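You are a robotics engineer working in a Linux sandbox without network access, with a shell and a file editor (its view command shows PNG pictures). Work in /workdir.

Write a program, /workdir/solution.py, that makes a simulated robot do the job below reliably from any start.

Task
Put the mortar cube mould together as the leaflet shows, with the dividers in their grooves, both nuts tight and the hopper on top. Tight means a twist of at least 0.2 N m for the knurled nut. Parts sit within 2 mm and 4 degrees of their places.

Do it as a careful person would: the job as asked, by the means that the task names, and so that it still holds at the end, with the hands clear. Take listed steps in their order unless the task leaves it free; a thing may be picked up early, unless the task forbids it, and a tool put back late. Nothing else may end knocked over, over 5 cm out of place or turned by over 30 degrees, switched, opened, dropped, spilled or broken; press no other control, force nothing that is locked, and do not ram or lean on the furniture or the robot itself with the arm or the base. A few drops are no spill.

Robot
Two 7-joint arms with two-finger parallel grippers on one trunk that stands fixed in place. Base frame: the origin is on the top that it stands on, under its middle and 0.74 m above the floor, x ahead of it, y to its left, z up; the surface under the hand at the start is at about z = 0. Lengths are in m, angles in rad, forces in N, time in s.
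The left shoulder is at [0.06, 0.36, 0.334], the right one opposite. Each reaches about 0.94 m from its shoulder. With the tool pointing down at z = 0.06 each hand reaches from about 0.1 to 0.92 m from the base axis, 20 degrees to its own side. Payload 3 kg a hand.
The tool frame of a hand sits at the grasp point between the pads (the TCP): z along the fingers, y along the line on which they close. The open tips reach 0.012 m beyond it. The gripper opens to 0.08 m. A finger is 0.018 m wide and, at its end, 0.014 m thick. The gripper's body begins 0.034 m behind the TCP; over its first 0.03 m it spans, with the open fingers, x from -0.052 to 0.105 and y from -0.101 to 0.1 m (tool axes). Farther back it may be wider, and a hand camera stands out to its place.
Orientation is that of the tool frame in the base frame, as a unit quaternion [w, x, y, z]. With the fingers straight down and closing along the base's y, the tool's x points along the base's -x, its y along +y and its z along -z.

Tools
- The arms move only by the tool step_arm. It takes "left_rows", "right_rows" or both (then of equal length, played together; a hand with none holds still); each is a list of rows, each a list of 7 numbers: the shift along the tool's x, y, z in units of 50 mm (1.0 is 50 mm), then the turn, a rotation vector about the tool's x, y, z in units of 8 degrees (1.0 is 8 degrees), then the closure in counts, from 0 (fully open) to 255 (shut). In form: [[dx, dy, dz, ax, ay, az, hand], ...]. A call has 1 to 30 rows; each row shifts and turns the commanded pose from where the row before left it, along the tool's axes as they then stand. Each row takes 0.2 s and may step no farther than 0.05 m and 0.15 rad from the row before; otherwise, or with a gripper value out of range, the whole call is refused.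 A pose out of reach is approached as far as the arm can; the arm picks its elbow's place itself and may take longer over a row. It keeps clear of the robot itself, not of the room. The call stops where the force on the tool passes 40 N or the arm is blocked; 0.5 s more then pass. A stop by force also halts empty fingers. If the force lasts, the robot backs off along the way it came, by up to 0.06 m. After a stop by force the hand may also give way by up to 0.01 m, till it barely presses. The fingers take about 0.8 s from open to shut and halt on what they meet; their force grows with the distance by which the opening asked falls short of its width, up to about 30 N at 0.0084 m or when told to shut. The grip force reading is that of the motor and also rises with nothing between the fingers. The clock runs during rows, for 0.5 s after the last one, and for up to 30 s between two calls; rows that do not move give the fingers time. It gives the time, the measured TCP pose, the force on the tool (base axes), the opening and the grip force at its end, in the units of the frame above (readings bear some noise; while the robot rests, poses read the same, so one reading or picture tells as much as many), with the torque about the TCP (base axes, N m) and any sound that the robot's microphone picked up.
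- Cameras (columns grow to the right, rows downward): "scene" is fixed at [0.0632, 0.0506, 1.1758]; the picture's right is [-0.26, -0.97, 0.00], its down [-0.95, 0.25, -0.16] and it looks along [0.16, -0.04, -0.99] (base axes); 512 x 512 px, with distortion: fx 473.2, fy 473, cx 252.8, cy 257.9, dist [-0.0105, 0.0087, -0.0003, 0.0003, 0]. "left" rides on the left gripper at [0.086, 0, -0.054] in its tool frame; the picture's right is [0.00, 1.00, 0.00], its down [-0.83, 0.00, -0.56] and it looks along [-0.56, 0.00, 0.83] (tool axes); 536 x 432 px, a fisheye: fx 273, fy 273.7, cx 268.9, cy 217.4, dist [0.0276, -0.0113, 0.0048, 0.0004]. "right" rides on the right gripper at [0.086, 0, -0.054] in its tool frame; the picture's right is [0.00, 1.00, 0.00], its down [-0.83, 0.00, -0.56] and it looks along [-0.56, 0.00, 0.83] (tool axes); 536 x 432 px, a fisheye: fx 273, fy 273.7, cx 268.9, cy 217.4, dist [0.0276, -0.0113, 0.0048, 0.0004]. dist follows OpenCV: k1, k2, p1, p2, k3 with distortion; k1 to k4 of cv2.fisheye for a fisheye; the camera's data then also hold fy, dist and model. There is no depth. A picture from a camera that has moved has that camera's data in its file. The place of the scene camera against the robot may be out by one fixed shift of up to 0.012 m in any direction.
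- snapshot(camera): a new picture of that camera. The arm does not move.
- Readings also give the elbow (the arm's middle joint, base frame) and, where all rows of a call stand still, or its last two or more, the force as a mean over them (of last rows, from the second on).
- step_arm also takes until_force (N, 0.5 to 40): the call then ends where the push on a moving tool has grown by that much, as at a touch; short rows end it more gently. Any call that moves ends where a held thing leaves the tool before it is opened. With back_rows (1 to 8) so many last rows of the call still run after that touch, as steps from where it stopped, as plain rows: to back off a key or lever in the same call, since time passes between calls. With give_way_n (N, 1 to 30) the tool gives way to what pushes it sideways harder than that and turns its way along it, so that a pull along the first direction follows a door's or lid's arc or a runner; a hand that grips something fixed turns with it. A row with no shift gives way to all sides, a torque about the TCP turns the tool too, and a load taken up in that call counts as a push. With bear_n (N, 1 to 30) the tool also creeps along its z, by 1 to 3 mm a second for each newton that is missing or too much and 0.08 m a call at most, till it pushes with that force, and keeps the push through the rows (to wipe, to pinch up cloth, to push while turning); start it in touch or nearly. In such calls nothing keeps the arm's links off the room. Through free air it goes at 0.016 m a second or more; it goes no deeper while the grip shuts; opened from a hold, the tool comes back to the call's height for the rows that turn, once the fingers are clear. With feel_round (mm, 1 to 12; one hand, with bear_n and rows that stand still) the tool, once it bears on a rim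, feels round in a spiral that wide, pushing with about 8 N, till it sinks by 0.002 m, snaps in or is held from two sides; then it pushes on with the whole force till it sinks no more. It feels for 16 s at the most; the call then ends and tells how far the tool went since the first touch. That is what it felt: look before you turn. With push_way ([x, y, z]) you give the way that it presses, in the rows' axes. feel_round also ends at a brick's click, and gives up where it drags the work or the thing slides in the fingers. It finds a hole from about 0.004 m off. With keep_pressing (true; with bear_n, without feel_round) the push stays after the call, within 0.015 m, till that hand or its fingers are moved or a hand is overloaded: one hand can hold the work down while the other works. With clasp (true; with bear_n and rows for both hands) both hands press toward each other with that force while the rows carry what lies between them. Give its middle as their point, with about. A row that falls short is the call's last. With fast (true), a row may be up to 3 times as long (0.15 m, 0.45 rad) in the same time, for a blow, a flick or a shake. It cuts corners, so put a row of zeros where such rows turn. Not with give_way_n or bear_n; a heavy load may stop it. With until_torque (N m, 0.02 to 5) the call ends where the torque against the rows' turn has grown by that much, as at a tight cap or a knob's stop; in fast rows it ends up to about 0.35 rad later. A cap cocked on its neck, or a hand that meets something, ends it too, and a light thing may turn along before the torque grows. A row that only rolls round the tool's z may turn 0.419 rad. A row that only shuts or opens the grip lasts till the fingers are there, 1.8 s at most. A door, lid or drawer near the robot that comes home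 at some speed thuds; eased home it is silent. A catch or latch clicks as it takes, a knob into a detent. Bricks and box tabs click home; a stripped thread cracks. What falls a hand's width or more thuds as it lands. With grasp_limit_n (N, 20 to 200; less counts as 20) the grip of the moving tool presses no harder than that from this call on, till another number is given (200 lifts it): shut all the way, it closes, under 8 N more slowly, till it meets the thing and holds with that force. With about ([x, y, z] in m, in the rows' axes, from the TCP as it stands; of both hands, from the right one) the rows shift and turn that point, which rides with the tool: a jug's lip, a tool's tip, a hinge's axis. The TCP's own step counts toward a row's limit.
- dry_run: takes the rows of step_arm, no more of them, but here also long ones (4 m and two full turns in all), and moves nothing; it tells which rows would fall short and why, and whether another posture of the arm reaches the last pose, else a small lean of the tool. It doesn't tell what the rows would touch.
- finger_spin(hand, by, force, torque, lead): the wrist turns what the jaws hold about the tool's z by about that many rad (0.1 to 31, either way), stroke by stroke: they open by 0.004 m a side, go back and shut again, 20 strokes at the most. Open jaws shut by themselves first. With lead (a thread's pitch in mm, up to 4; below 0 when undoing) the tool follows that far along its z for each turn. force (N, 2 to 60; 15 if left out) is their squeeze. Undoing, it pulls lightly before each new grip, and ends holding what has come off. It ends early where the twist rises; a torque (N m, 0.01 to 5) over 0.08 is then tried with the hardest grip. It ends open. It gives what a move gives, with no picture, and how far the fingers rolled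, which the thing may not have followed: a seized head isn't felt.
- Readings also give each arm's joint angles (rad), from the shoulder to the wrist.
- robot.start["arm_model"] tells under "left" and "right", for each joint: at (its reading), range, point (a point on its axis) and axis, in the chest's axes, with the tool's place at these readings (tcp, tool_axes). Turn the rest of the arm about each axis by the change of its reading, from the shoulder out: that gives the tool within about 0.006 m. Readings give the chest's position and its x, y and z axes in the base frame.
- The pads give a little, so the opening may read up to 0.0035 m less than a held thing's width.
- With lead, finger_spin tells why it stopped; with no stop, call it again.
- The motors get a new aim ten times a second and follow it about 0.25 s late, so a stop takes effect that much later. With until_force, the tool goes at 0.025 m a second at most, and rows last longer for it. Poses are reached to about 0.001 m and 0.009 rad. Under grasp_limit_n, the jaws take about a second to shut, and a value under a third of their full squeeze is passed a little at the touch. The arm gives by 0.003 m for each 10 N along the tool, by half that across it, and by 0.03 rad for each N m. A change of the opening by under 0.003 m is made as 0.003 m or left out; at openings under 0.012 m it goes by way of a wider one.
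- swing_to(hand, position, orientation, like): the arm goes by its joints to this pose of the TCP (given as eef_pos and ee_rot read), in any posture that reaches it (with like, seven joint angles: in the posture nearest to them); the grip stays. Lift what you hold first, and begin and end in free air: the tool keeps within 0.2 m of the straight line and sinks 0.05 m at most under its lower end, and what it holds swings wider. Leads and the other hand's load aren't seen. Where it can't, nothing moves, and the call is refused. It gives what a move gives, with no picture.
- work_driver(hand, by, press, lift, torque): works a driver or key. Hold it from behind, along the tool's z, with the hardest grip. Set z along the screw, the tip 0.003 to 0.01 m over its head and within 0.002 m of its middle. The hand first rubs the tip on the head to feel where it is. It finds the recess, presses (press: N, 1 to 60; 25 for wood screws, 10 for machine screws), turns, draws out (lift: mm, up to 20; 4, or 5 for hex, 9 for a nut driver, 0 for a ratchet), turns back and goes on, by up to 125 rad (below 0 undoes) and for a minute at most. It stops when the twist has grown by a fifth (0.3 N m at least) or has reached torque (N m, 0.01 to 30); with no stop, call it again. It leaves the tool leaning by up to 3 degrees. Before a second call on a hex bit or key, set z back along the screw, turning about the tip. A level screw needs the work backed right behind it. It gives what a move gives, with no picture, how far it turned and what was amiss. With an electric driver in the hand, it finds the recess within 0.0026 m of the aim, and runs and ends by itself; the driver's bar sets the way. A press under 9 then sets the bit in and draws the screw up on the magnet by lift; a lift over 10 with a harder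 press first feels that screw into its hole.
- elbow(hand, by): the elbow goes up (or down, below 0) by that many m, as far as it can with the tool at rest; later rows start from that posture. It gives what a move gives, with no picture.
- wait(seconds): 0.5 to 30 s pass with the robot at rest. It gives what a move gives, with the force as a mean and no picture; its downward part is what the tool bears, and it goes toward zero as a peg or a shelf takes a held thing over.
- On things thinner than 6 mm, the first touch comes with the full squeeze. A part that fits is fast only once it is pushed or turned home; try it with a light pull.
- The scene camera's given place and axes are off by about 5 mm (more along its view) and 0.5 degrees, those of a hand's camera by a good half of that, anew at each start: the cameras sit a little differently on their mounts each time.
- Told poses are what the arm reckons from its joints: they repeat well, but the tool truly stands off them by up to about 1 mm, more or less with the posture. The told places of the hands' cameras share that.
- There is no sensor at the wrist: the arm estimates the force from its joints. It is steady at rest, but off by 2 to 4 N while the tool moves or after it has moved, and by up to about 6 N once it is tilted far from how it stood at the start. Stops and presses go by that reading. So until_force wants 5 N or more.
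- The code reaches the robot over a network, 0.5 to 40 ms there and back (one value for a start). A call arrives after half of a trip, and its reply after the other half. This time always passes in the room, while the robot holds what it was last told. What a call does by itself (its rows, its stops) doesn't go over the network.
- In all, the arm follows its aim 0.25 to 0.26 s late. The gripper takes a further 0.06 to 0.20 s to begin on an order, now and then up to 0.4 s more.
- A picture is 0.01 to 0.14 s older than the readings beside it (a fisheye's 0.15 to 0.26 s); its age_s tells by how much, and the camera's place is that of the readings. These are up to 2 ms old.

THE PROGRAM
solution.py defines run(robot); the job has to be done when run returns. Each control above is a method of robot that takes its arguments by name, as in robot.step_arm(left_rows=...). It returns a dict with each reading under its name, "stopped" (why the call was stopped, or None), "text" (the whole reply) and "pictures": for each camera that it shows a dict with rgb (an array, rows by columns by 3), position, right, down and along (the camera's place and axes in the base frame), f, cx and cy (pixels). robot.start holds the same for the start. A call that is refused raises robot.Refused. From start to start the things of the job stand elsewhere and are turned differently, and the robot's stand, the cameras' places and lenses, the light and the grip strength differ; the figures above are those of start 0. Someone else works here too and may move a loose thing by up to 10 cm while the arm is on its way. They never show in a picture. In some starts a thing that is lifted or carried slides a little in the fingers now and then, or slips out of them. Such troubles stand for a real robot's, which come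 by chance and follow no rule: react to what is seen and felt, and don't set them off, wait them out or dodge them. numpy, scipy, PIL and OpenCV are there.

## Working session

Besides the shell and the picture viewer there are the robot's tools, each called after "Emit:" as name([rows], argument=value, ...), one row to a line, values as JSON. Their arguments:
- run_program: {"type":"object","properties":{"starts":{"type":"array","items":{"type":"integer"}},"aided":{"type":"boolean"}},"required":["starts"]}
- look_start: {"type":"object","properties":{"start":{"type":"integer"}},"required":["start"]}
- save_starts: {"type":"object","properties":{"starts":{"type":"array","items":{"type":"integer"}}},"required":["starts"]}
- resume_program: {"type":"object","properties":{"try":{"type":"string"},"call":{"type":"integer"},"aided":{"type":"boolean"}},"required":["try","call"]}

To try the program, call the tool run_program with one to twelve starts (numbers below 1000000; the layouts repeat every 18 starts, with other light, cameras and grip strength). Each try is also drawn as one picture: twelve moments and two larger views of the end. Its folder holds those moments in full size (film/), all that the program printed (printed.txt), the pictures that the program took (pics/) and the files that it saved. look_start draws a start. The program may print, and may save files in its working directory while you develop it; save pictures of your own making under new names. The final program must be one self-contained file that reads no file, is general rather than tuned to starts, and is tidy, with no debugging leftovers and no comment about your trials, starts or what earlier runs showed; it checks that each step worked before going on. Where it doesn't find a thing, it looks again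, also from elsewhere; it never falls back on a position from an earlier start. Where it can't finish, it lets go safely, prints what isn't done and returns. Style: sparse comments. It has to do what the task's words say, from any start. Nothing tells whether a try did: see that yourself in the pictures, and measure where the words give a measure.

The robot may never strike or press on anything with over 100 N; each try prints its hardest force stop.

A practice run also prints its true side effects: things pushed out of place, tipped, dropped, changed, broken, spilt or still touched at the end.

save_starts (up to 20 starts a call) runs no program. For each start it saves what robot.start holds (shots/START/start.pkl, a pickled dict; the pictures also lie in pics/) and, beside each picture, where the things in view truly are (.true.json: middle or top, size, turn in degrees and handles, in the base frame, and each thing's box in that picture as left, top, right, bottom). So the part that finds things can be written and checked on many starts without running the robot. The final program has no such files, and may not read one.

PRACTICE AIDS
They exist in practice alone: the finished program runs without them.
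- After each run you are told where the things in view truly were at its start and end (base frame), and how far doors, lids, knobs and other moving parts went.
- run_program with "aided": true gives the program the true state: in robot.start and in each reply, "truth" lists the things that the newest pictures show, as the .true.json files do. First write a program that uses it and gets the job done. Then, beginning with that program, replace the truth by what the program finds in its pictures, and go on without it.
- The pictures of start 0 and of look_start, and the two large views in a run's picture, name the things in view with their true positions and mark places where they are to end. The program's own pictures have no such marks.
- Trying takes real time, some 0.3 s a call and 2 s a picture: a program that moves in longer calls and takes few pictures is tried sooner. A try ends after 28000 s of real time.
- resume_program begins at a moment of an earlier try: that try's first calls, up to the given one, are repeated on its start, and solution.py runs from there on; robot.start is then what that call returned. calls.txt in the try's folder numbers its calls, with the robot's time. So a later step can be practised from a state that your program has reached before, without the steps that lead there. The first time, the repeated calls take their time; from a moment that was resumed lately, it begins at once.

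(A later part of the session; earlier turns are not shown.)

```bash
cd /workdir; cat src/c_view.py src/c_viewfind.py
```

```text
# ---------------------------------------------------------------- pictures and edge fitting

class Thing:
    """A shape at a pose: in the base frame, or in the tool frame of the hand that holds it."""

    def __init__(self, kind, pose, shape=None):
        self.kind, self.pose = kind, pose
        self.shape = shape or SHAPES[kind]
        self.hand = None
        self.seat = None
        self.astray = self.lost = self.tight = False

    @property
    def xy(self):
        return self.pose[:2, 3]

    def step(self, v):
        """Shifts it and turns it about its own origin, along the axes in which its pose is given."""
        self.pose = frame(self.pose[:3, 3] + v[:3], rot(v[3:]) @ self.pose[:3, :3])


def finger_boxes(opening, margin=0.0):
    fingers = Shape()
    for s in (1, -1):
        for x, y0, y1, z0, z1 in FINGER:
            inner = opening / MM / 2 + y0 - (margin if y0 else 0)
            fingers.box((-x - margin, x + margin), (s * inner, s * (opening / MM / 2 + y1 + margin)),
                        (z0, z1 + margin))
    return fingers.boxes


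def hand_boxes(opening):
    return np.concatenate([finger_boxes(opening), HAND])


class View:
    """A picture, its camera and what of the robot is in the way."""

    def __init__(self, picture, trim, bench, tool, opening, balls):
        self.rgb = np.asarray(picture["rgb"]).astype(np.float32)
        self.smooth = cv2.GaussianBlur(np.sqrt(self.rgb + 8) * 20, (0, 0), 0.6)
        self.focal = np.array([picture["f"], picture.get("fy", picture["f"])])
        self.centre = np.array([picture["cx"], picture["cy"]])
        self.dist = np.array(picture.get("dist", np.zeros(5)), float)
        self.fisheye = picture.get("model") == "fisheye"
        u, _, vt = np.linalg.svd(np.array([picture["right"], picture["down"], picture["along"]]).T)
        self.told = frame(picture["position"], u @ vt)
        self.trim, self.bench, self.tool, self.opening = trim, bench, tool, opening
        self.free = self._free_pixels(balls)

    @property
    def pose(self):
        return self.told @ self.trim

    @property
    def eye(self):
        return self.pose[:3, 3]

    def _free_pixels(self, balls):
        h, w = self.rgb.shape[:2]
        free = np.zeros((h, w), np.uint8)
        free[3:-3, 3:-3] = 1
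        if self.fisheye:
            v, u = np.mgrid[:h, :w]
            free[np.hypot(u - w / 2, v - h / 2) > 0.535 * w] = 0
        if balls is not None:
            sight = apply(inv(self.pose), balls[:, :3])
            reach = np.linalg.norm(sight, axis=1)
            for uv, z, d, r in zip(self.project(balls[:, :3]), sight[:, 2], reach, balls[:, 3]):
                if z > 0.15 * d and d > r and np.abs(uv).max() < 3000:
                    size = self.focal[0] * np.arcsin(r / d) * (1.12 if self.fisheye else (d / z) ** 2)
                    cv2.circle(free, (int(uv[0]), int(uv[1])), int(size), 0, -1)
        return free

    def project(self, P):
        C = apply(inv(self.pose), P)
        k = self.dist
        if self.fisheye:
            r = np.hypot(C[..., 0], C[..., 1]) + 1e-12
            a = np.minimum(np.arctan2(r, C[..., 2]), 1.6)
            b = a * a
            xy = C[..., :2] * (a * (1 + b * (k[0] + b * (k[1] + b * (k[2] + b * k[3])))) / r)[..., None]
        else:
            xy = C[..., :2] / np.maximum(C[..., 2:], 1e-3)
            b = np.minimum((xy * xy).sum(-1, keepdims=True), 1.5)
            xy = xy * (1 + b * (k[0] + b * k[1]))
        return xy * self.focal + self.centre

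    def shows(self, P, uv=None):
        """Which points fall on the picture with no part of the robot before them."""
        uv = self.project(P) if uv is None else uv
        h, w = self.free.shape
        u, v = np.clip(uv[:, 0], 0, w - 1).astype(int), np.clip(uv[:, 1], 0, h - 1).astype(int)
        ok = self.free[v, u] > 0
        if self.tool is not None and ok.any():
            boxes = np.concatenate([finger_boxes(self.opening, 1.5), PALM])
            ok[ok] = ~hidden_by(boxes, self.tool, self.eye, P[ok], 0)
        return ok

    def sample(self, uv, image=None):
        image = self.smooth if image is None else image
        return cv2.remap(image, uv.astype(np.float32), None, cv2.INTER_CUBIC, borderMode=cv2.BORDER_REPLICATE)

    def place(self, thing):
        return self.tool @ thing.pose if thing.hand else thing.pose


EDGE_FLOOR = 2.0


class Edges:
    """The edges of a thing that a view should show, and the picture's steps across them."""

    STEP = 0.5

    def __init__(self, view, thing, others=(), reach=4.0, crowd=2.5):
        self.view, self.thing = view, thing
        T, shape = view.place(thing), thing.shape
        local = shape.outline_from(apply(inv(T), view.eye))
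        P = apply(T, local)
        uv = view.project(P)
        keep = np.flatnonzero(view.shows(P, uv))
        for other in [thing] + [o for o in others if o is not thing]:
            if len(keep) and len(other.shape.boxes) and (view.tool is not None or not other.hand):
                shrink = 0.25 * MM if other is thing else 0.1 * MM
                keep = keep[~hidden_by(other.shape.boxes, view.place(other), view.eye, P[keep], shrink)]
        along = (view.project(P[keep] + shape.tangents[keep] @ T[:3, :3].T * 1e-4) - uv[keep]) * 1e4
        length = np.linalg.norm(along, axis=1) * shape.spacing * MM
        along = unit(along)
        normal = along[:, ::-1] * (1, -1)
        good = length > 0.25
        if len(keep) > 1 and crowd:
            i, j = cKDTree(uv[keep]).query_pairs(crowd + min(np.median(length), 6) / 2, output_type="ndarray").T
            gap = uv[keep][j] - uv[keep][i]
            ids = shape.edge_ids[keep]
            across = np.abs((gap * normal[i]).sum(1))
            close = (ids[i] != ids[j]) & (np.abs((along[i] * along[j]).sum(1)) > 0.9) & (across < crowd) & (across > 0.7)
            good[i[close]] = good[j[close]] = False
        self.index = keep[good]
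        self.local, self.uv, self.normal = local[self.index], uv[self.index], normal[good]
        self.length = np.minimum(length[good], 4.0)
        self.leeway = np.clip(0.5 * MM * view.focal[0] / np.linalg.norm(P[self.index] - view.eye, axis=1), 1, 2)
        self.offsets = np.arange(-reach - 1, reach + 1.01, self.STEP)
        self.strength = np.zeros((len(self.index), len(self.offsets)))
        if len(self.index):
            across = self.uv[:, None] + self.offsets[None, :, None] * self.normal[:, None]
            colour = sum(view.sample(across + s * along[good][:, None]) for s in (-1.2, 0, 1.2)) / 3
            slope = np.gradient(colour, self.STEP, axis=1)
            grey = slope.mean(2, keepdims=True)
            self.strength = np.sqrt(grey[..., 0] ** 2 + 3 * ((slope - grey) ** 2).mean(2))

    def __len__(self):
        return len(self.index)

    def jacobian(self):
        """Shift of each point across its edge, per step of the thing and of the camera."""
        view, T = self.view, self.view.place(self.thing)
        P = apply(T, self.local)
        grad = np.stack([((view.project(P + e * 1e-5) - self.uv) * self.normal).sum(1) for e in np.eye(3)], 1) * 1e5
        R = self.thing.pose[:3, :3]
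        own, cam = grad @ T[:3, :3] @ R.T, grad @ view.pose[:3, :3]
        return (np.c_[own, np.cross(self.local @ R.T, own)],
                -np.c_[cam, np.cross(apply(inv(view.pose), P), cam)])

    def peaks(self, count=3):
        s = self.strength
        a, b, c = s[:, :-2], s[:, 1:-1], s[:, 2:]
        height = np.where((b > a) & (b >= c) & (b > EDGE_FLOOR), b, 0)
        best = np.argsort(-height, axis=1)[:, :count]
        at = self.offsets[1:-1] + self.STEP * 0.5 * (a - c) / np.minimum(a - 2 * b + c, -1e-6)
        return np.take_along_axis(at, best, 1), np.take_along_axis(height, best, 1)

    def found(self):
        at, height = self.peaks()
        return ((np.abs(at) < self.leeway[:, None]) & (height > 1.3 * EDGE_FLOOR)).any(1)


def support(views, thing, others=()):
    """The share of a thing's edges that the views show in place, and their length in pixels.

    The edges that fix it along each axis on which it may have moved count apart, and the worst share is given."""
    edges = [e for e in (Edges(view, thing, others, 2.5) for view in views) if len(e)]
    if not edges:
        return 0.0, 0.0
    length, found = np.concatenate([e.length for e in edges]), np.concatenate([e.found() for e in edges])
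    pull = unit(np.concatenate([e.jacobian()[0][:, :3] for e in edges]))
    weight = length[:, None] * (pull[:, ::2] if thing.hand else pull @ thing.pose[:3, :3]) ** 2
    return ((found @ weight + 8 * np.average(found, weights=length)) / (weight.sum(0) + 8)).min(), length.sum()


def search(views, thing, others, steps, reach):
    """Moves a thing by the one of the steps (six numbers each) that lays it on most edges."""
    score = np.zeros(len(steps))
    for view in views:
        e = Edges(view, thing, others, reach)
        if not len(e):
            continue
        rows = np.arange(len(e))[::max(1, len(e) // 250)]
        s = e.strength[rows]
        s = s / (s + 6)
        s = s - cv2.blur(s, (13, 1))
        s = cv2.blur(s, (3, 1))
        s[:, [0, -1]] = 0
        at = (steps @ e.jacobian()[0][rows].T - e.offsets[0]) / e.STEP
        at = np.clip(np.rint(at), 0, len(e.offsets) - 1).astype(int)
        score += s[np.arange(len(rows)), at] @ e.length[rows] * len(e) / len(rows)
    size = np.linalg.norm(steps / (np.abs(steps).max(0) + 1e-9), axis=1)
    thing.step(steps[np.argmax(score * (1 - 0.03 * size ** 2) - 1e-6 * size)])


def grid(*axes):
    """All steps within (range, pitch) on each of six axes; None keeps an axis still."""
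    lines = [np.arange(-round(a[0] / a[1]), round(a[0] / a[1]) + 1) * a[1] if a else [0.0] for a in axes]
    return np.stack(np.meshgrid(*lines, indexing="ij"), -1).reshape(-1, 6)


def fit(views, free, others=(), trim_sigma=None, widths=(2.5, 1.5, 1.0)):
    """Lays the edges of things on the pictures' edges; free lists (thing, six standard deviations).

    With trim_sigma, the mount of the views' camera is fitted as well. Returns the covariance."""
    sigma = np.concatenate([s for _, s in free] + [np.zeros(6) if trim_sigma is None else trim_sigma])
    prior = 1 / np.maximum(sigma, 1e-9) ** 2
    scene = list(others) + [t for t, _ in free if t not in others]
    moved = np.zeros(len(sigma))
    H = np.diag(prior)
    for width in widths:
        rows = []
        for view, (k, (thing, _)) in itertools.product(views, enumerate(free)):
            e = Edges(view, thing, scene, 1.5 * width + 1)
            if len(e):
                J = np.zeros((len(e), len(sigma)))
                J[:, 6 * k:6 * k + 6], J[:, -6:] = e.jacobian()
                rows.append((J, *e.peaks(), e.length / 6))
        if not rows:
            break
        J, at, height, length = (np.concatenate(part) for part in zip(*rows))
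        step = np.zeros(len(sigma))
        for scale in width * np.array([1, 1, 0.8, 0.8, 0.6, 0.6, 0.6]):
            miss = at - (J @ step)[:, None]
            weight = height / (height + 6) / (1 + (miss / scale) ** 2) ** 2
            pick = np.arange(len(J)), np.argmax(weight, axis=1)
            w = weight[pick] * length
            H = J.T @ (J * w[:, None]) + np.diag(prior)
            step = np.linalg.solve(H, J.T @ (w * at[pick]) - prior * moved)
        moved += step
        for k, (thing, _) in enumerate(free):
            thing.step(step[6 * k:6 * k + 6])
        if trim_sigma is not None:
            views[0].trim[:] = views[0].trim @ nudge(step[-6:])
    return np.linalg.inv(H)


# ---------------------------------------------------------------- finding things by colour and outline

def ramp(x, zero, one):
    return np.clip((x - zero) / (one - zero), 0, 1)


def shade(name, colour):
    """How well colours fit a material; they come as logarithms against the bench's colour."""
    light, red, yellow = colour.mean(-1), colour[..., 0] - colour[..., 1], colour[..., 1] - colour[..., 2]
    blue = ramp(-red - yellow, 0.3, 0.6)
    steel = ramp(-red - yellow, 0.05, 0.16) * (1 - blue) * ramp(light, -0.9, -0.5)
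    white = ramp(light, 0.15, 0.5) * ramp(yellow + red, 0.15, 0.0) * (1 - blue)
    brass = ramp(yellow, 0.15, 0.35) * ramp(red - yellow, 0.1, -0.1)
    return {"red": ramp(red - 0.5 * np.maximum(yellow, 0), 0.15, 0.4), "blue": blue, "wood": ramp(yellow, 0.06, 0.18),
            "brass": brass, "bright brass": brass * ramp(light, -0.7, 0.1),
            "steel": steel, "white": white, "bright steel": np.maximum(white, steel * ramp(light, -0.6, 0.1))}[name]


# Seen from above: material, height, half sizes of the patch and of its hole, width of the band round it (mm).
LOOKS = {"leaflet": ("white", 8, (12, 208), None, 24), "base": ("steel", 15, (119, 74), None, 12),
         "hopper": ("blue", 14, (83, 65), (64, 43), 12), "rack": ("wood", 18, (30, 78), None, 12),
         "wall": ("bright steel", 40, (109, 7), None, 10),
         "clamp bar": ("red", 18, (68, 10), None, 10), "nut": ("brass", 17, (11, 11), None, 12),
         "divider": ("bright brass", 46, (22, 4), None, 9)}
CELL = 3 * MM


def behind_sheet(leaflet, eye, P):
    back = inv(leaflet.pose @ pitched(-SHEET_LEAN))
    e, p = apply(back, eye), apply(back, P)
    hit = e + (p - e) * (e[2] / np.maximum(e[2] - p[:, 2], 1e-6))[:, None]
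    return (p[:, 2] < 0) & (np.abs(hit[:, 1]) < SHEET[0] * MM / 2) & (hit[:, 0] > 0) & (hit[:, 0] < SHEET[1] * MM)


def overhead(views, xs, ys, z, leaflet=None):
    """The colours on a level grid, each from the views that look most steeply at it; and where they are known."""
    P = np.stack(np.broadcast_arrays(xs[None], ys[:, None], z), -1).reshape(-1, 3)
    colour, weight = np.zeros((len(P), 3)), np.zeros(len(P))
    for view in views:
        steep = unit(view.eye - P)[:, 2]
        i = np.flatnonzero(steep > 0.55)
        if leaflet:
            i = i[~behind_sheet(leaflet, view.eye, P[i])]
        uv = view.project(P[i])
        ok = view.shows(P[i], uv)
        i, uv = i[ok], np.rint(uv[ok]).astype(int)
        w = steep[i] ** 16 / view.eye[2] ** 2
        colour[i] += w[:, None] * np.log((view.rgb[uv[:, 1], uv[:, 0]] + 4) / (view.bench + 4))
        weight[i] += w
    shape = len(ys), len(xs)
    return (colour / (weight[:, None] + 1e-12)).reshape(*shape, 3), (weight > 0).reshape(shape)


def summit(a, b, c):
    return 0.5 * (a - c) / np.minimum(a - 2 * b + c, -1e-6)


def square(xy, reach):
    return [(v - reach, v + reach) for v in xy]


def patches(views, look, area, leaflet=None, count=12, turns=(0, np.pi / 2)):
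    """Places (score, x, y, yaw) within the area where a patch stands out from the band round it."""
    material, height, half, hole, band = look
    size = int((np.hypot(*half) + band) * MM / CELL) + 2
    (x0, x1), (y0, y1) = area
    xs, ys = np.arange(x0 - size * CELL, x1 + size * CELL, CELL), np.arange(y0 - size * CELL, y1 + size * CELL, CELL)
    colour, known = overhead(views, xs, ys, height * MM, leaflet)
    value, known = (shade(material, colour) * known).astype(np.float32), known.astype(np.float32)
    if look is LOOKS["leaflet"]:
        value = cv2.morphologyEx(value, cv2.MORPH_CLOSE, np.ones((9, 45), np.uint8).T)
    u, v = np.meshgrid(*[np.arange(-size, size + 1) * CELL / MM] * 2)
    best, best_yaw = np.zeros(value.shape), np.zeros(value.shape)
    n = int(turns[1] * max(half) / 7)
    for yaw in turns[0] + np.arange(-n, n + 1) * turns[1] / (n + 0.5):
        a, b = u * np.cos(yaw) + v * np.sin(yaw), v * np.cos(yaw) - u * np.sin(yaw)
        out = np.maximum(np.abs(a) - half[0], np.abs(b) - half[1])
        if hole:
            out = np.maximum(out, -np.maximum(np.abs(a) - hole[0], np.abs(b) - hole[1]))
        inside, around = ramp(out, 1.5, -1.5) * (out > -20), ramp(out, 0, 3) * (out < band)
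        if look is LOOKS["leaflet"]:
            around = around * (a < half[0])
        elif half[0] > 4 * half[1]:
            around = around * np.where(np.abs(b) < half[1], 3, 1)
        inside, around = inside / inside.sum(), around / around.sum()
        score = cv2.filter2D(value, -1, (inside - around).astype(np.float32), borderType=cv2.BORDER_CONSTANT)
        best_yaw[score > best] = yaw
        best = np.maximum(best, score)
    peak = (best >= cv2.dilate(best, np.ones((9, 9)))) & (best > 0.15)
    rows, columns = np.array(np.nonzero(peak[size:-size, size:-size])) + size
    order = np.argsort(-best[rows, columns])[:count]
    return [(best[i, j], xs[j] + CELL * summit(*best[i, j - 1:j + 2]), ys[i] + CELL * summit(*best[i - 1:i + 2, j]),
             best_yaw[i, j]) for i, j in zip(rows[order], columns[order])]


def bench_colour(views):
    x, y = np.meshgrid(np.arange(0.1, 0.45, 0.01), np.arange(-0.45, 0.5, 0.01))
    P = np.c_[x.ravel(), y.ravel(), np.zeros(x.size)]
    seen = [view.project(P)[view.shows(P)].astype(int) for view in views]
    return np.median(np.concatenate([view.rgb[uv[:, 1], uv[:, 0]] for view, uv in zip(views, seen)]), 0)


KIT = {"leaflet": 1, "base": 1, "hopper": 1, "rack": 2, "wall": 3, "clamp bar": 2, "nut": 2, "divider": 8}
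BENCH = ((-0.14, 0.8), (-0.8, 0.92))
ON_BENCH = np.array([6 * MM, 6 * MM, 0, 0, 0, 4 * DEG])
TRIM = np.array([3 * MM, 3 * MM, 5 * MM] + [0.3 * DEG] * 3)


def steepest(views, thing, count):
    """The views that show a thing best."""
    def worth(view):
        sight = view.eye - thing.pose[:3, 3]
        corners = apply(thing.pose, thing.shape.points[::len(thing.shape.points) // 20 + 1])
        return view.shows(corners).mean() * unit(sight)[2] ** 3 / np.linalg.norm(sight)
    return [v for w, v in sorted(((worth(v), v) for v in views), key=lambda pair: -pair[0])[:count] if w > 0]


def lay_on(views, thing, others, span=8 * MM, turn=4 * DEG):
    """Finds the exact place of a thing that stands level and is known roughly."""
    if not views:
        return
    size = np.abs(thing.shape.bounds()).max()
    pixel = min(np.linalg.norm(v.eye - thing.pose[:3, 3]) / v.focal[0] for v in views)
    turn = 0 if thing.kind == "nut" and tilt_of(thing.pose) < 0.5 else turn
    while span > 1.5 * pixel:
        pitch = max(0.7 * pixel, span / 8)
        steps = grid((span, pitch), (span, pitch), None, None, None, (turn, max(pitch / size, turn / 8)) if turn else None)
        search(views, thing, others, steps, min(40, (span + turn * size) / pixel + 3))
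        span, turn = span / 3, turn / 3
    fit(views, [(thing, ON_BENCH * (1, 1, 1, 1, 1, turn > 0))], others)


def rough_trim(views, things, leaflet):
    """Corrects a camera's mount so that its views agree on where the patches of colour are."""
    rows = []
    for (k, thing), view in itertools.product(enumerate(things), views):
        look = LOOKS[thing.kind]
        outline = apply(thing.pose, [(x * MM, y * MM, 0.02) for x, y in rectangle(*look[2])])
        if unit(view.eye - outline)[:, 2].min() > 0.7 and view.shows(outline).all():
            for score, x, y, _ in patches([view], look, square(thing.xy, 0.015), leaflet, 1, (yaw_of(thing.pose), 0.08)):
                if score > 0.5:
                    rows.append((k, view.told, unit(apply(inv(view.pose), (x, y, look[1] * MM))), look[1] * MM))
    if len(rows) < 8:
        return
    index, told, sight, height = (np.array(column) for column in zip(*rows))

    def misses(v):
        cameras = told @ nudge(v * TRIM)
        way = np.einsum("nij,nj->ni", cameras[:, :3, :3], sight)
        xy = cameras[:, :2, 3] + way[:, :2] * ((height - cameras[:, 2, 3]) / way[:, 2])[:, None]
        same = index[:, None] == index
        return np.r_[(xy - same @ xy / same.sum(1)[:, None]).ravel() / (1.5 * MM), v]

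    views[0].trim[:] = nudge(least_squares(misses, np.zeros(6), loss="soft_l1").x * TRIM)


def tell_wall(views, wall):
    """How plainly the +y and the -y face of a wall show grooves."""
    depth = np.zeros(2)
    for (side, y), view in itertools.product(enumerate((5.3, -5.3)), views):
        for sign, places in ((1, GROOVES), (-1, (-86, -48, 0, 48, 86))):
            P = apply(view.place(wall), np.array([(x, v, WALL_HEIGHT) for x in places for v in (y, 0)]) * MM)
            grey = view.sample(view.project(P)[None])[0].mean(1)
            seen = view.shows(P).reshape(-1, 2).all(1)
            if seen.any():
                depth[side] += sign * np.mean((grey[1::2] - grey[::2])[seen]) / len(views)
    return depth


def label_contrast(view, base, others):
    """How much more patterned the middle of the base's -y face is than its flanks; None if it is hidden."""
    x = np.arange(-85, 86, 1.0)
    P = apply(base, np.array([(u, -75, z) for z in (6, 8, 10) for u in x]) * MM)
    seen = view.shows(P)
    for other in others:
        seen &= ~hidden_by(other.shape.boxes, other.pose, view.eye, P)
    grey = view.sample(view.project(P).reshape(3, -1, 2)).mean(2)
    pattern = np.abs(cv2.blur(grey, (2, 1)) - cv2.blur(grey, (9, 1))).ravel()
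    middle, flanks = np.tile(np.abs(x) < 33, 3) & seen, np.tile(np.abs(x) > 43, 3) & seen
    return np.median(pattern[middle]) / np.median(pattern[flanks]) if min(middle.sum(), flanks.sum()) > 100 else None


def overlap(a, b):
    if {a.kind, b.kind} == {"divider", "rack"} or b.kind == "leaflet" != a.kind:
        return False
    other = Obstacles()
    other.add(b.shape.extent() * (1, 1, 10), levelled(b.pose, 0), 0)
    return other.to_boxes(a.shape.extent() * (1, 1, 10), levelled(a.pose, 0)[None])[0] < -3 * MM


def spot(kind, views, area, things, count):
    """Up to count things of a kind that stand in the area, apart from the things known."""
    leaflet = next((t for t in things if t.kind == "leaflet"), None)
    slots = [t.pose @ frame((0, y * MM, RACK_FLOOR * MM)) for t in things if t.kind == "rack" for y in RACK_SLOTS]
    found, robot = [], Obstacles()
    for boxes, y in ((MAST[:2], 0), (PEDESTAL, 0.36), (PEDESTAL, -0.36)):
        robot.add(boxes, flat(0.06 * (y != 0), y), 0)
    for score, x, y, yaw in patches(views, LOOKS[kind], area, leaflet, 3 * count + 6,
                                    (0, 0.7 if kind == "leaflet" else np.pi / 2)):
        thing = Thing(kind, flat(x, y, 0, yaw))
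        if kind == "leaflet":
            thing.pose = thing.pose @ frame((-0.012, 0, 0))
        if kind == "divider":
            thing.pose = next((T for T in slots if np.linalg.norm(T[:2, 3] - (x, y)) < 0.014), thing.pose)
        known = things + [t for _, t in found]
        if robot.to_boxes(thing.shape.extent(), thing.pose[None])[0] < -0.012 or any(overlap(thing, t) for t in known):
            continue
        best = steepest(views, thing, 3)
        lay_on(best, thing, known, 0.02 if kind == "leaflet" else 4 * MM, 3 * DEG)
        share = support(best, thing, known)[0]
        DEBUG.append((kind, score, share, thing))
        if score + share > 0.85:
            found.append((score + share, thing))
        if sum(worth > 1.2 for worth, _ in found) == count:
            break
    return [thing for _, thing in sorted(found, key=lambda pair: -pair[0])[:count]]
DEBUG = []

IN_HAND = np.array([1 * MM, 0.6 * MM, 0.6 * MM, 0.3 * DEG, 0.5 * DEG, 0.3 * DEG])


def feel(view, thing, others):
    """Finds how a held thing lies in the fingers, where it may have slid down or swung; returns the support."""
    sigma = IN_HAND * (1, 1, 1, 6 if thing.kind == "hopper" else 1, 1, 1)
    size = np.abs(thing.shape.bounds()).max()
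    slides = np.concatenate([np.outer(np.arange(1.5, 16, 0.3) * MM, np.r_[way, 0, 0, 0])
                             for way in (unit(-view.tool[2, :3] * (1, 0, 1)), (0, 0, 1))])
    wide = grid((4 * MM, 0.3 * MM), None, (4.5 * MM, 0.3 * MM), None, (3 * DEG, max(0.4 * DEG, 0.3 * MM / size)), None)
    trials = [(thing.pose, None, 0), (thing.pose, slides, 0.12)]
    trials += [(frame((0, 0, slide * MM)) @ pitched(swing * DEG) @ thing.pose, wide, 0.32)
               for swing in (2, -2, 6, -6, 11, -11, 17, -17, 24, -24) for slide in (2, 9)]
    best = (-1, None, 0)
    for thing.pose, steps, doubt in trials:
        if best[0] > 0.82 - doubt:
            break
        if steps is not None:
            search([view], thing, others, steps, 50 if steps is slides else 26)
        fit([view], [(thing, sigma)], others)
        share = support([view], thing, others)[0]
        best = max(best, (share - doubt, thing.pose, share), key=lambda trial: trial[0])
    thing.pose = best[1]
    return best[2]
```

```bash
cd /workdir; cat src/d_arm.py src/e_robot.py
```

```text
# ---------------------------------------------------------------- arm kinematics and clearance

UPPER_ARM = np.array([0.0825, 0, 0.316])
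FOREARM = np.array([-0.0825, 0, 0.384])
WRIST = np.array([-0.088, 0, 0.207])
# Balls round the links of the right arm, stretched upright: link, place from its joint, radius.
LINK_BALLS = np.array([
    (0, 0.003, 0.006, -0.283, 0.078), (0, -0.085, 0, -0.275, 0.075), (0, 0.005, 0.005, -0.22, 0.073),
    (1, 0, 0, -0.17, 0.058), (1, 0, 0, -0.12, 0.058), (1, 0, -0.03, -0.06, 0.056), (1, -0.008, -0.075, -0.006, 0.06),
    (2, 0, 0, 0, 0.06), (2, -0.006, 0.07, 0.008, 0.059), (2, 0, 0.03, 0.06, 0.058), (2, 0, 0, 0.12, 0.058),
    (3, 0, 0, 0.18, 0.058), (3, 0.01, 0.01, 0.24, 0.058), (3, 0.08, 0.055, 0.316, 0.057),
    (4, 0, -0.055, 0, 0.057), (4, 0, 0, 0, 0.057), (4, -0.07, -0.01, 0.07, 0.06),
    (5, 0, 0, -0.24, 0.058), (5, 0, 0.04, -0.18, 0.052), (5, 0, 0.08, -0.13, 0.04), (5, 0, 0.086, -0.07, 0.038),
    (5, 0, 0.072, 0, 0.058),
    (6, 0, 0, 0, 0.052), (6, -0.088, -0.003, -0.035, 0.048), (6, -0.088, 0, 0.02, 0.048), (6, -0.088, 0, 0.07, 0.048),
    (7, 0, -0.07, -0.06, 0.042), (7, 0, 0, -0.065, 0.052), (7, 0, 0.07, -0.06, 0.042), (7, 0.085, 0, -0.055, 0.03),
    (7, 0, -0.06, -0.12, 0.03), (7, 0, -0.04, -0.01, 0.025), (7, 0, 0.04, -0.01, 0.025)])
LINK = LINK_BALLS[:, 0].astype(int)


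def turns(axis, a):
    c, s = np.cos(a), np.sin(a)
    R = np.zeros(np.shape(a) + (3, 3))
    i, j = (axis + 1) % 3, (axis + 2) % 3
    R[..., axis, axis], R[..., i, i], R[..., j, j], R[..., j, i], R[..., i, j] = 1, c, c, s, -s
    return R


class Chain:
    """Kinematics of one arm; the left one is the mirror image of the right."""

    def __init__(self, model, chest):
        self.shoulder = np.array(model["point"][0]) + chest
        self.mirror = np.array([1, -1 if self.shoulder[1] > 0 else 1, 1])
        self.low, self.high = np.array(model["range"]).T

    def links(self, q):
        """Origins (n, 8, 3) and axes (n, 8, 3, 3) of the pedestal and the links; the last is the tool."""
        q = np.atleast_2d(q)
        R = [np.broadcast_to(np.eye(3), (len(q), 3, 3))]
        for k in range(7):
            R.append(R[-1] @ turns(1 if k % 2 else 2, q[:, k]))
        elbow = R[3] @ UPPER_ARM
        wrist = elbow + R[4] @ FOREARM
        origins = np.stack([0 * elbow] * 4 + [elbow, wrist, wrist, wrist + R[6] @ WRIST], 1)
        return origins * self.mirror + self.shoulder, np.stack(R, 1) * np.outer(self.mirror, self.mirror)

    def tools(self, q):
        p, R = self.links(q)
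        T = np.tile(np.eye(4), (len(p), 1, 1))
        T[:, :3, 3], T[:, :3, :3] = p[:, 7], R[:, 7]
        return T

    def balls(self, q):
        p, R = self.links(q)
        centres = p[:, LINK] + np.einsum("nkij,kj->nki", R[:, LINK], LINK_BALLS[:, 1:4] * self.mirror)
        return np.concatenate([centres, np.broadcast_to(LINK_BALLS[:, 4:], centres.shape[:2] + (1,))], 2)

    def slack(self, q):
        return np.minimum(q - self.low, self.high - q)

    def postures(self, T):
        """Postures that reach a tool pose, spread over the arm's freedom."""
        q7 = np.tile(np.arange(self.low[6], self.high[6], 0.03), 2)
        R6 = (T[:3, :3] * np.outer(self.mirror, self.mirror)) @ turns(2, -q7)
        wrist = (T[:3, 3] - self.shoulder) * self.mirror - R6 @ WRIST
        a, b = np.linalg.norm(UPPER_ARM), np.linalg.norm(FOREARM)
        with np.errstate(invalid="ignore"):
            q4 = (np.arccos(((wrist ** 2).sum(1) - a * a - b * b) / (2 * a * b))
                  + np.arcsin(UPPER_ARM[0] / a) - np.arcsin(FOREARM[0] / b))
            v4 = turns(1, -q4) @ UPPER_ARM + FOREARM
            v6 = np.einsum("nji,nj->ni", R6, wrist)
            q5 = np.arcsin(-v6[:, 1] / v4[:, 0])
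        q5[len(q5) // 2:] = wrap(np.pi - q5[len(q5) // 2:])
        q6 = wrap(np.arctan2(v4[:, 0] * np.cos(q5), v4[:, 2]) - np.arctan2(v6[:, 0], v6[:, 2]) - 1.3) + 1.3
        R3 = R6 @ turns(1, -q6) @ turns(2, -q5) @ turns(1, -q4)
        q1, q3 = np.arctan2(R3[:, 1, 2], R3[:, 0, 2]), np.arctan2(R3[:, 2, 1], -R3[:, 2, 0])
        q2 = np.arccos(np.clip(R3[:, 2, 2], -1, 1))
        q = np.r_[np.c_[q1, q2, q3, q4, q5, q6, q7], np.c_[wrap(q1 + np.pi), -q2, wrap(q3 + np.pi), q4, q5, q6, q7]]
        return q[(self.slack(q) > 0.02).all(1)]

    def follow(self, q, T, pull=None):
        """Takes postures to a nearby tool pose by the least motion; also tells which of them arrive."""
        q = np.array(q, float, ndmin=2)
        for step in range(14):
            p, R = self.links(q)
            axes = np.stack([R[:, k + 1, :, 1 if k % 2 else 2] * (1 if k % 2 else self.mirror[1]) for k in range(7)], 1)
            pivots = np.concatenate([p[:, 1:7], p[:, 7:]], 1)
            J = np.concatenate([np.cross(axes, p[:, 7:] - pivots), 0.3 * axes], 2).transpose(0, 2, 1)
            turn = Rotation.from_matrix(T[:3, :3] @ R[:, 7].transpose(0, 2, 1)).as_rotvec()
            miss = np.c_[T[:3, 3] - p[:, 7], 0.3 * turn]
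            size = np.linalg.norm(miss, axis=1)
            if size.max() < 2e-4 and (pull is None or step > 6):
                break
            miss *= np.minimum(1, 0.04 / (size + 1e-9))[:, None]
            drift = 0 * q if pull is None or step > 6 else np.clip(0.5 * (pull - q), -0.25, 0.25)
            miss -= np.einsum("nij,nj->ni", J, drift)
            gain = np.linalg.solve(J @ J.transpose(0, 2, 1) + 1e-5 * np.eye(6), miss[..., None])
            q = np.clip(q + drift + (J.transpose(0, 2, 1) @ gain)[..., 0], self.low, self.high)
        return q, size < 5e-4


class Obstacles:
    """Turned boxes, each with the room that has to be left round it."""

    def __init__(self):
        self.centres, self.axes = np.zeros((0, 3)), np.zeros((0, 3, 3))
        self.halves, self.margins = np.zeros((0, 3)), np.zeros(0)

    def add(self, boxes, T, margin):
        self.centres = np.r_[self.centres, apply(T, boxes.mean(1))]
        self.axes = np.r_[self.axes, np.tile(T[:3, :3], (len(boxes), 1, 1))]
        self.halves = np.r_[self.halves, (boxes[:, 1] - boxes[:, 0]) / 2]
        self.margins = np.r_[self.margins, np.full(len(boxes), margin)]

    def to_balls(self, balls):
        """The gap left by each row of balls."""
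        local = np.einsum("nkmi,mij->nkmj", balls[:, :, None, :3] - self.centres, self.axes, optimize=True)
        gap = np.linalg.norm(np.maximum(np.abs(local) - self.halves, 0), axis=3)
        return (gap - balls[:, :, 3:] - self.margins).min((1, 2), initial=1.0)

    def to_boxes(self, boxes, poses):
        """The gap left by the boxes at each of the poses, by separating axes."""
        R = poses[:, :3, :3]
        mid, half = boxes.mean(1), (boxes[:, 1] - boxes[:, 0]) / 2
        offset = self.centres - (np.einsum("nij,kj->nki", R, mid) + poses[:, None, :3, 3])[:, :, None]
        span = (np.einsum("nij,kj->nki", np.abs(R), half)[:, :, None]
                + np.einsum("mij,mj->mi", np.abs(self.axes), self.halves))
        n, k, m = np.nonzero((np.abs(offset) - span).max(3) < 0.05)
        t = np.einsum("pi,pij->pj", offset[n, k, m], R[n])
        B = np.einsum("pia,pij->paj", self.axes[m], R[n])
        A = np.broadcast_to(np.eye(3), B.shape)
        L = np.concatenate([A, B, np.cross(A[:, :, None], B[:, None]).reshape(-1, 9, 3)], 1)
        size = np.linalg.norm(L, axis=2)
        gap = (np.abs(np.einsum("pli,pi->pl", L, t)) - np.einsum("pli,pi->pl", np.abs(L), half[k])
               - np.einsum("pla,pa->pl", np.abs(np.einsum("pli,pai->pla", L, B)), self.halves[m]))
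        gap = np.where(size > 1e-3, gap / np.maximum(size, 1e-3), -1).max(1, initial=-1) - self.margins[m]
        least = np.full(len(poses), 0.04)
        np.minimum.at(least, n, gap)
        return least


def ball_gaps(a, b):
    return (np.linalg.norm(a[:, :, None, :3] - b[:, None, :, :3], axis=3) - a[:, :, None, 3] - b[:, None, :, 3]).min((1, 2))


def boxes_to_balls(boxes, poses, balls):
    local = np.einsum("nki,nij->nkj", balls[..., :3] - poses[:, None, :3, 3], poses[:, :3, :3])[:, :, None]
    gap = np.linalg.norm(np.maximum(np.maximum(boxes[:, 0] - local, local - boxes[:, 1]), 0), axis=3)
    return (gap - balls[..., 3:]).min((1, 2))


# ---------------------------------------------------------------- moving an arm

PARK = np.array([-0.6, -0.6, 0, 1.9, 0, 1.84, -0.6])
READY = np.array([0.4, -0.3, 0, 2.3, 0, 1.15, -0.8])
JOINT_WEIGHTS = np.array([1, 1.5, 1, 1.2, 0.6, 0.6, 0.3])
SELF_MARGIN, SWING_MARGIN = 0.023, 0.018
OPEN = 0.08


class Trouble(Exception):
    """A step did not work out."""


class Blocked(Trouble):
    """An arm cannot go where it was to go."""


class Slid(Trouble):
    """A held thing no longer lies in the fingers as it was planned."""


class Missing(Trouble):
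    """A thing is not where it was."""

    def __init__(self, thing, why="is not where it was"):
        super().__init__(f"the {thing.kind} {why}")
        thing.lost = True


class Room:
    """What one arm has to keep clear of."""

    def __init__(self, arm, things, floor=0.0, other_q=None):
        self.arm, self.floor = arm, floor
        other = arm.other
        self.other = other.chain.balls(other.q if other_q is None else other_q)
        self.tall, self.all = Obstacles(), Obstacles()
        leaflet = next((t for t in things if t.kind == "leaflet"), None)
        used = np.array([t.xy for t in things if not t.hand] + [arm.pose[:2, 3]])
        borders = [(side * np.pi / 2, max(0.76, (side * used[:, 1]).max() + 0.2)) for side in (1, -1)]
        if leaflet:
            borders.append((yaw_of(leaflet.pose), leaflet.xy @ leaflet.pose[:2, 0] + 0.2))
        else:
            borders += [(a, max(0.68, (used @ (np.cos(a), np.sin(a))).max() + 0.15)) for a in (0.27, -0.27)]
        for group in (self.tall, self.all):
            group.add(MAST, np.eye(4), 0.004)
            for yaw, distance in borders:
                group.add(ROOM_WALL, flat(0, 0, 0, yaw) @ frame((distance, 0, 0)), 0.0)
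            if leaflet:
                group.add(LEAFLET_SHEET, leaflet.pose @ pitched(-SHEET_LEAN), 0.007)
                group.add(LEAFLET_STAND, leaflet.pose, 0.007)
        for one in (arm, other):
            self.all.add(PEDESTAL, flat(*one.chain.shoulder[:2]), 0.003)
        for thing in things:
            if thing.kind != "leaflet" and not thing.hand:
                self.all.add(thing.shape.bounds(), thing.pose, 0.0015)

    def hand_gap(self, tools, opening):
        boxes = hand_boxes(opening)
        low = lowest(boxes, tools) - self.floor
        return np.minimum(self.all.to_boxes(boxes, tools), low + 0.03 * (low > 0))

    def load_gap(self, tools, load):
        kind, grip = load
        return self.all.to_boxes(SHAPES[kind].bounds(), tools @ grip)

    def arm_gap(self, q, load=None):
        chain = self.arm.chain
        balls, tools = chain.balls(q), chain.tools(q)
        trunk = np.concatenate([balls[:, LINK <= 3], np.repeat(self.other, len(balls), 0)], 1)
        links = balls[:, (LINK >= 3) & (LINK <= 6)]
        height = (links[..., 2] - links[..., 3]).min(1) - self.floor
        gaps = [self.tall.to_balls(links), height - 0.02,
                ball_gaps(balls[:, (LINK >= 2) & (LINK <= 6)], self.other) - SELF_MARGIN,
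                ball_gaps(links[:, -6:], balls[:, LINK <= 2]) - SELF_MARGIN,
                boxes_to_balls(HAND, tools, trunk) - SELF_MARGIN]
        if height.min() < 0.11:
            gaps[0][height < 0.11] = self.all.to_balls(links[height < 0.11]) - 0.004
        if load:
            gaps.append(boxes_to_balls(SHAPES[load[0]].bounds(), tools @ load[1], trunk))
        return np.min(gaps, 0)

    def swing_gap(self, q, opening, load):
        """The least gap of postures on the way: the hand points downward and stays over all that could be moved."""
        tools = self.arm.chain.tools(q)
        gaps = [self.arm_gap(q, load), self.hand_gap(tools, opening), 0.1 * (-0.2 - tools[:, 2, 2]),
                tools[:, 2, 3] - 0.08, 0.5 * self.arm.chain.slack(q).min(1)]
        if load:
            gaps += [self.load_gap(tools, load), lowest(SHAPES[load[0]].bounds(), tools @ load[1]) - 0.05]
        return np.min(gaps, 0)

    def strain(self, q, load=None):
        """How awkward postures are; infinite where they are not allowed."""
        slack, gap = self.arm.chain.slack(q), self.arm_gap(q, load)
        cost = (8 * (np.maximum(0.3 - slack, 0) ** 2).sum(1) + 0.12 * q[:, 2] ** 2 + 0.25 * q[:, 4] ** 2
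                + 3 * np.maximum(1.0 - q[:, 3], 0) ** 2 + 60 * np.maximum(0.018 - gap, 0))
        return np.where((slack.min(1) > 0.03) & (gap > 0), cost, np.inf)

    def posture(self, path, load=None, near=None):
        """The best posture at the last of the tool poses from which straight moves pass all: (cost, posture)."""
        chain = self.arm.chain
        q = chain.postures(path[0])
        if not len(q):
            return np.inf, None
        cost = self.strain(q, load)
        order = np.argsort(cost)[:np.isfinite(cost).sum()]
        order = np.r_[order[:12:2], order[12::max(1, len(order) // 14)]]
        q, cost = q[order], cost[order]
        for A, B in zip(path, path[1:]):
            d, a = apart(A, B)
            n = int(max(d / 0.035, a / 0.15)) + 1
            for k in range(n):
                if len(q):
                    q, ok = chain.follow(q, between(A, B, (k + 1) / n))
                    cost = np.where(ok, np.maximum(cost, self.strain(q, load)), np.inf)
                    q, cost = q[np.isfinite(cost)], cost[np.isfinite(cost)]
        if not len(q):
            return np.inf, None
        total = cost + (0 if near is None else 0.1 * np.abs(q - near).max(1))
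        return cost[np.argmin(total)], q[np.argmin(total)]


class Route:
    """A way by the joints between two postures, grown as two trees; the room left tapers off toward the ends."""

    def __init__(self, room, ends, opening, load):
        self.room, self.chain, self.opening, self.load = room, room.arm.chain, opening, load
        self.ends = np.array(ends)
        self.spots = self.chain.tools(self.ends)[:, :3, 3]
        self.leeway = np.minimum(room.swing_gap(self.ends, opening, load), 0.004) - 0.003

    def farthest(self, a, b):
        q = np.linspace(a, b, int(np.abs(b - a).max() / 0.04) + 2)
        away = (np.linalg.norm(self.chain.tools(q)[:, None, :3, 3] - self.spots, axis=2)
                + 0.03 * np.abs(q[:, None] - self.ends).max(2))
        need = np.minimum(SWING_MARGIN, (self.leeway + 0.1 * away).min(1))
        for k in range(0, len(q), 20):
            tight = np.flatnonzero(self.room.swing_gap(q[k:k + 20], self.opening, self.load) < need[k:k + 20])
            if len(tight):
                return q[max(k + tight[0] - 2, 0)]
        return b

    def joins(self, a, b):
        return self.farthest(a, b) is b

    def climb(self, q):
        way, T = [q], self.chain.tools(q)[0]
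        for z in np.arange(T[2, 3] + 0.06, 0.33, 0.06):
            higher, ok = self.chain.follow(way[-1], frame((*T[:2, 3], z), T[:3, :3]))
            if not (ok[0] and self.joins(way[-1], higher[0])):
                break
            way.append(higher[0])
        return way

    def grow(self, tree, target):
        """A tree is a list of ways from its root; returns the way that now leads nearest to the target."""
        way = tree[np.argmin(np.linalg.norm((np.array([w[-1] for w in tree]) - target) * JOINT_WEIGHTS, axis=1))]
        end = self.farthest(way[-1], target)
        if end is not target and np.abs(end - way[-1]).max() < 0.05:
            return way
        tree += [way + [(way[-1] + end) / 2], way + [end]]
        return tree[-1]

    def shortened(self, way):
        short, i = [way[0]], 0
        while i < len(way) - 1:
            i = next(j for j in range(len(way) - 1, i, -1) if j == i + 1 or self.joins(way[i], way[j]))
            short.append(way[i])
        return short

    def find(self):
        a, b = self.ends
        if self.joins(a, b):
            return [b]
        climbs = self.climb(a), self.climb(b)
        trees = [[way[:k + 1] for k in range(len(way))] for way in climbs]
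        random = np.random.default_rng(0)
        for k in range(900):
            ends = climbs[0][-1], climbs[1][-1]
            centre = (ends[k % 2], a + random.random() * (b - a), (*READY[:6], (a[6] + b[6]) / 2))[k % 3]
            target = np.clip(centre + random.normal(size=7) * random.random() * 0.8, self.chain.low, self.chain.high)
            first = self.grow(trees[k % 2], target if k else ends[1])
            second = self.grow(trees[1 - k % 2], first[-1])
            if second[-1] is first[-1]:
                way = self.shortened((first + second[-2::-1])[::-1 if k % 2 else 1])
                halves = [q for u, v in zip(way, way[1:]) for q in np.linspace(u, v, 4)[:-1]] + [b]
                better = self.shortened(halves[::-1])[::-1]
                return (better if len(better) <= len(way) else way)[1:]
        return None


class Arm:
    """One arm with its gripper and camera."""

    def __init__(self, robot, readings, hand):
        self.robot, self.readings, self.hand = robot, readings, hand
        self.chain = Chain(robot.start["arm_model"][hand], np.array(robot.start["chest position"]))
        self.other = None
        self.trim, self.bench = np.eye(4), np.full(3, 110.0)
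        self.aim = self.pose
        self.closure = self.counts(self.opening)
        self.held = None
        self.way_out, self.mishaps = [], []

    @property
    def pose(self):
        w, x, y, z = self.readings[self.hand + "_ee_rot"]
        return frame(self.readings[self.hand + "_eef_pos"], Rotation.from_quat([x, y, z, w]).as_matrix())

    @property
    def q(self):
        return np.array(self.readings[self.hand + "_joint angles"])

    @property
    def opening(self):
        return self.readings[self.hand + "_gripper_width"]

    @property
    def torque(self):
        return np.array(self.readings[self.hand + "_torque"])

    @property
    def load(self):
        return self.held and (self.held.kind, self.held.pose)

    def misgiving(self, tool):
        """A cost for tool poses like those at which something went wrong."""
        return 4.0 * sum(d < 0.012 and a < 0.12 for d, a in (apart(tool, T) for T in self.mishaps))

    @staticmethod
    def counts(opening):
        return int(np.clip(round(255 * (1 - opening / OPEN)), 0, 255))

    def call(self, name, **arguments):
        try:
            reply = getattr(self.robot, name)(**arguments)
        except self.robot.Refused as refusal:
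            raise Blocked(f"the {self.hand} arm refused: {refusal}") from None
        if "t" in reply:
            self.readings.update(reply)
            for arm in (self, self.other):
                if arm.held and (arm.opening < 1.2 * MM or arm is self and "left the tool" in str(reply["stopped"])):
                    arm.aim = arm.pose
                    raise Missing(arm.release(arm.pose @ arm.held.pose, astray=True), "slipped out of the fingers")
        return reply

    def hold(self, thing, grip):
        thing.pose, thing.hand, self.held = grip, self, thing

    def release(self, pose, astray=False):
        thing, self.held = self.held, None
        thing.pose, thing.hand, thing.astray = pose, None, astray
        return thing

    def rows(self, targets, step, turn):
        rows, now = [], self.aim
        for target in targets:
            d, a = apart(now, target)
            n, start = int(max(d / step, a / turn)) + 1, now
            for k in range(n):
                after = between(start, target, (k + 1) / n)
                shift = inv(now) @ after
                rows.append([*map(float, shift[:3, 3] / 0.05), *map(float, rotvec(shift) / (8 * DEG)), self.closure])
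                now = after
        return rows

    def move(self, *targets, step=0.03, turn=0.14, **options):
        """Goes straight through the tool poses; returns why it did not arrive, or None."""
        rows = self.rows(targets, step, turn)
        for k in range(0, len(rows), 30):
            stopped = self.call("step_arm", **{self.hand + "_rows": rows[k:k + 30]}, **options)["stopped"]
            if stopped:
                self.aim = self.pose
                return stopped
        d, a = apart(self.pose, targets[-1])
        arrived = d < 0.005 and a < 0.04
        self.aim = targets[-1] if arrived else self.pose
        return None if arrived else "it fell short"

    def approach(self, *targets):
        """Goes gently through poses at which nothing should be touched."""
        stopped = self.move(*targets, until_force=9)
        if stopped:
            raise Trouble(f"the {self.hand} hand did not get through: {stopped}")

    def back_out(self):
        way = [T for T in self.way_out if T[2, 3] > self.pose[2, 3] - 0.003]
        self.way_out = []
        if way:
            self.move(frame((*self.aim[:2, 3], way[0][2, 3]), self.aim[:3, :3]), *way[1:])

    def grip(self, opening):
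        if self.counts(opening) != self.closure:
            self.closure = self.counts(opening)
            self.call("step_arm", **{self.hand + "_rows": [[0, 0, 0, 0, 0, 0, self.closure]]})

    def swing(self, q):
        """Goes by the joints, in pieces that keep the tool close to the path that was checked."""
        start = self.q
        n = int(np.abs((q - start)[:6]).max() / 1.3) + 1
        for k in range(n):
            like = start + (q - start) * (k + 1) / n
            T = self.chain.tools(like)[0]
            x, y, z, w = Rotation.from_matrix(T[:3, :3]).as_quat()
            reply = self.call("swing_to", hand=self.hand, position=T[:3, 3].tolist(),
                              orientation=[float(v) for v in (w, x, y, z)], like=like.tolist())
            self.aim = self.pose if reply["stopped"] else T
            if reply["stopped"]:
                raise Trouble(f"the {self.hand} arm was stopped: {reply['stopped']}")

    def travel(self, q, room):
        if np.abs(q - self.q).max() < 0.02:
            return
        way = Route(room, (self.q, q), self.opening, self.load).find()
        if way is None:
            raise Blocked(f"no free way for the {self.hand} arm")
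        for posture in way:
            self.swing(posture)

    def look(self):
        self.call("wait", seconds=0.5)
        picture = self.call("snapshot", camera=self.hand)["pictures"][self.hand]
        balls = np.r_[self.chain.balls(self.q)[0, LINK <= 4], self.other.chain.balls(self.other.q)[0]]
        balls[:, 3] += 0.006
        return View(picture, self.trim, self.bench, self.pose, self.opening, balls)
```

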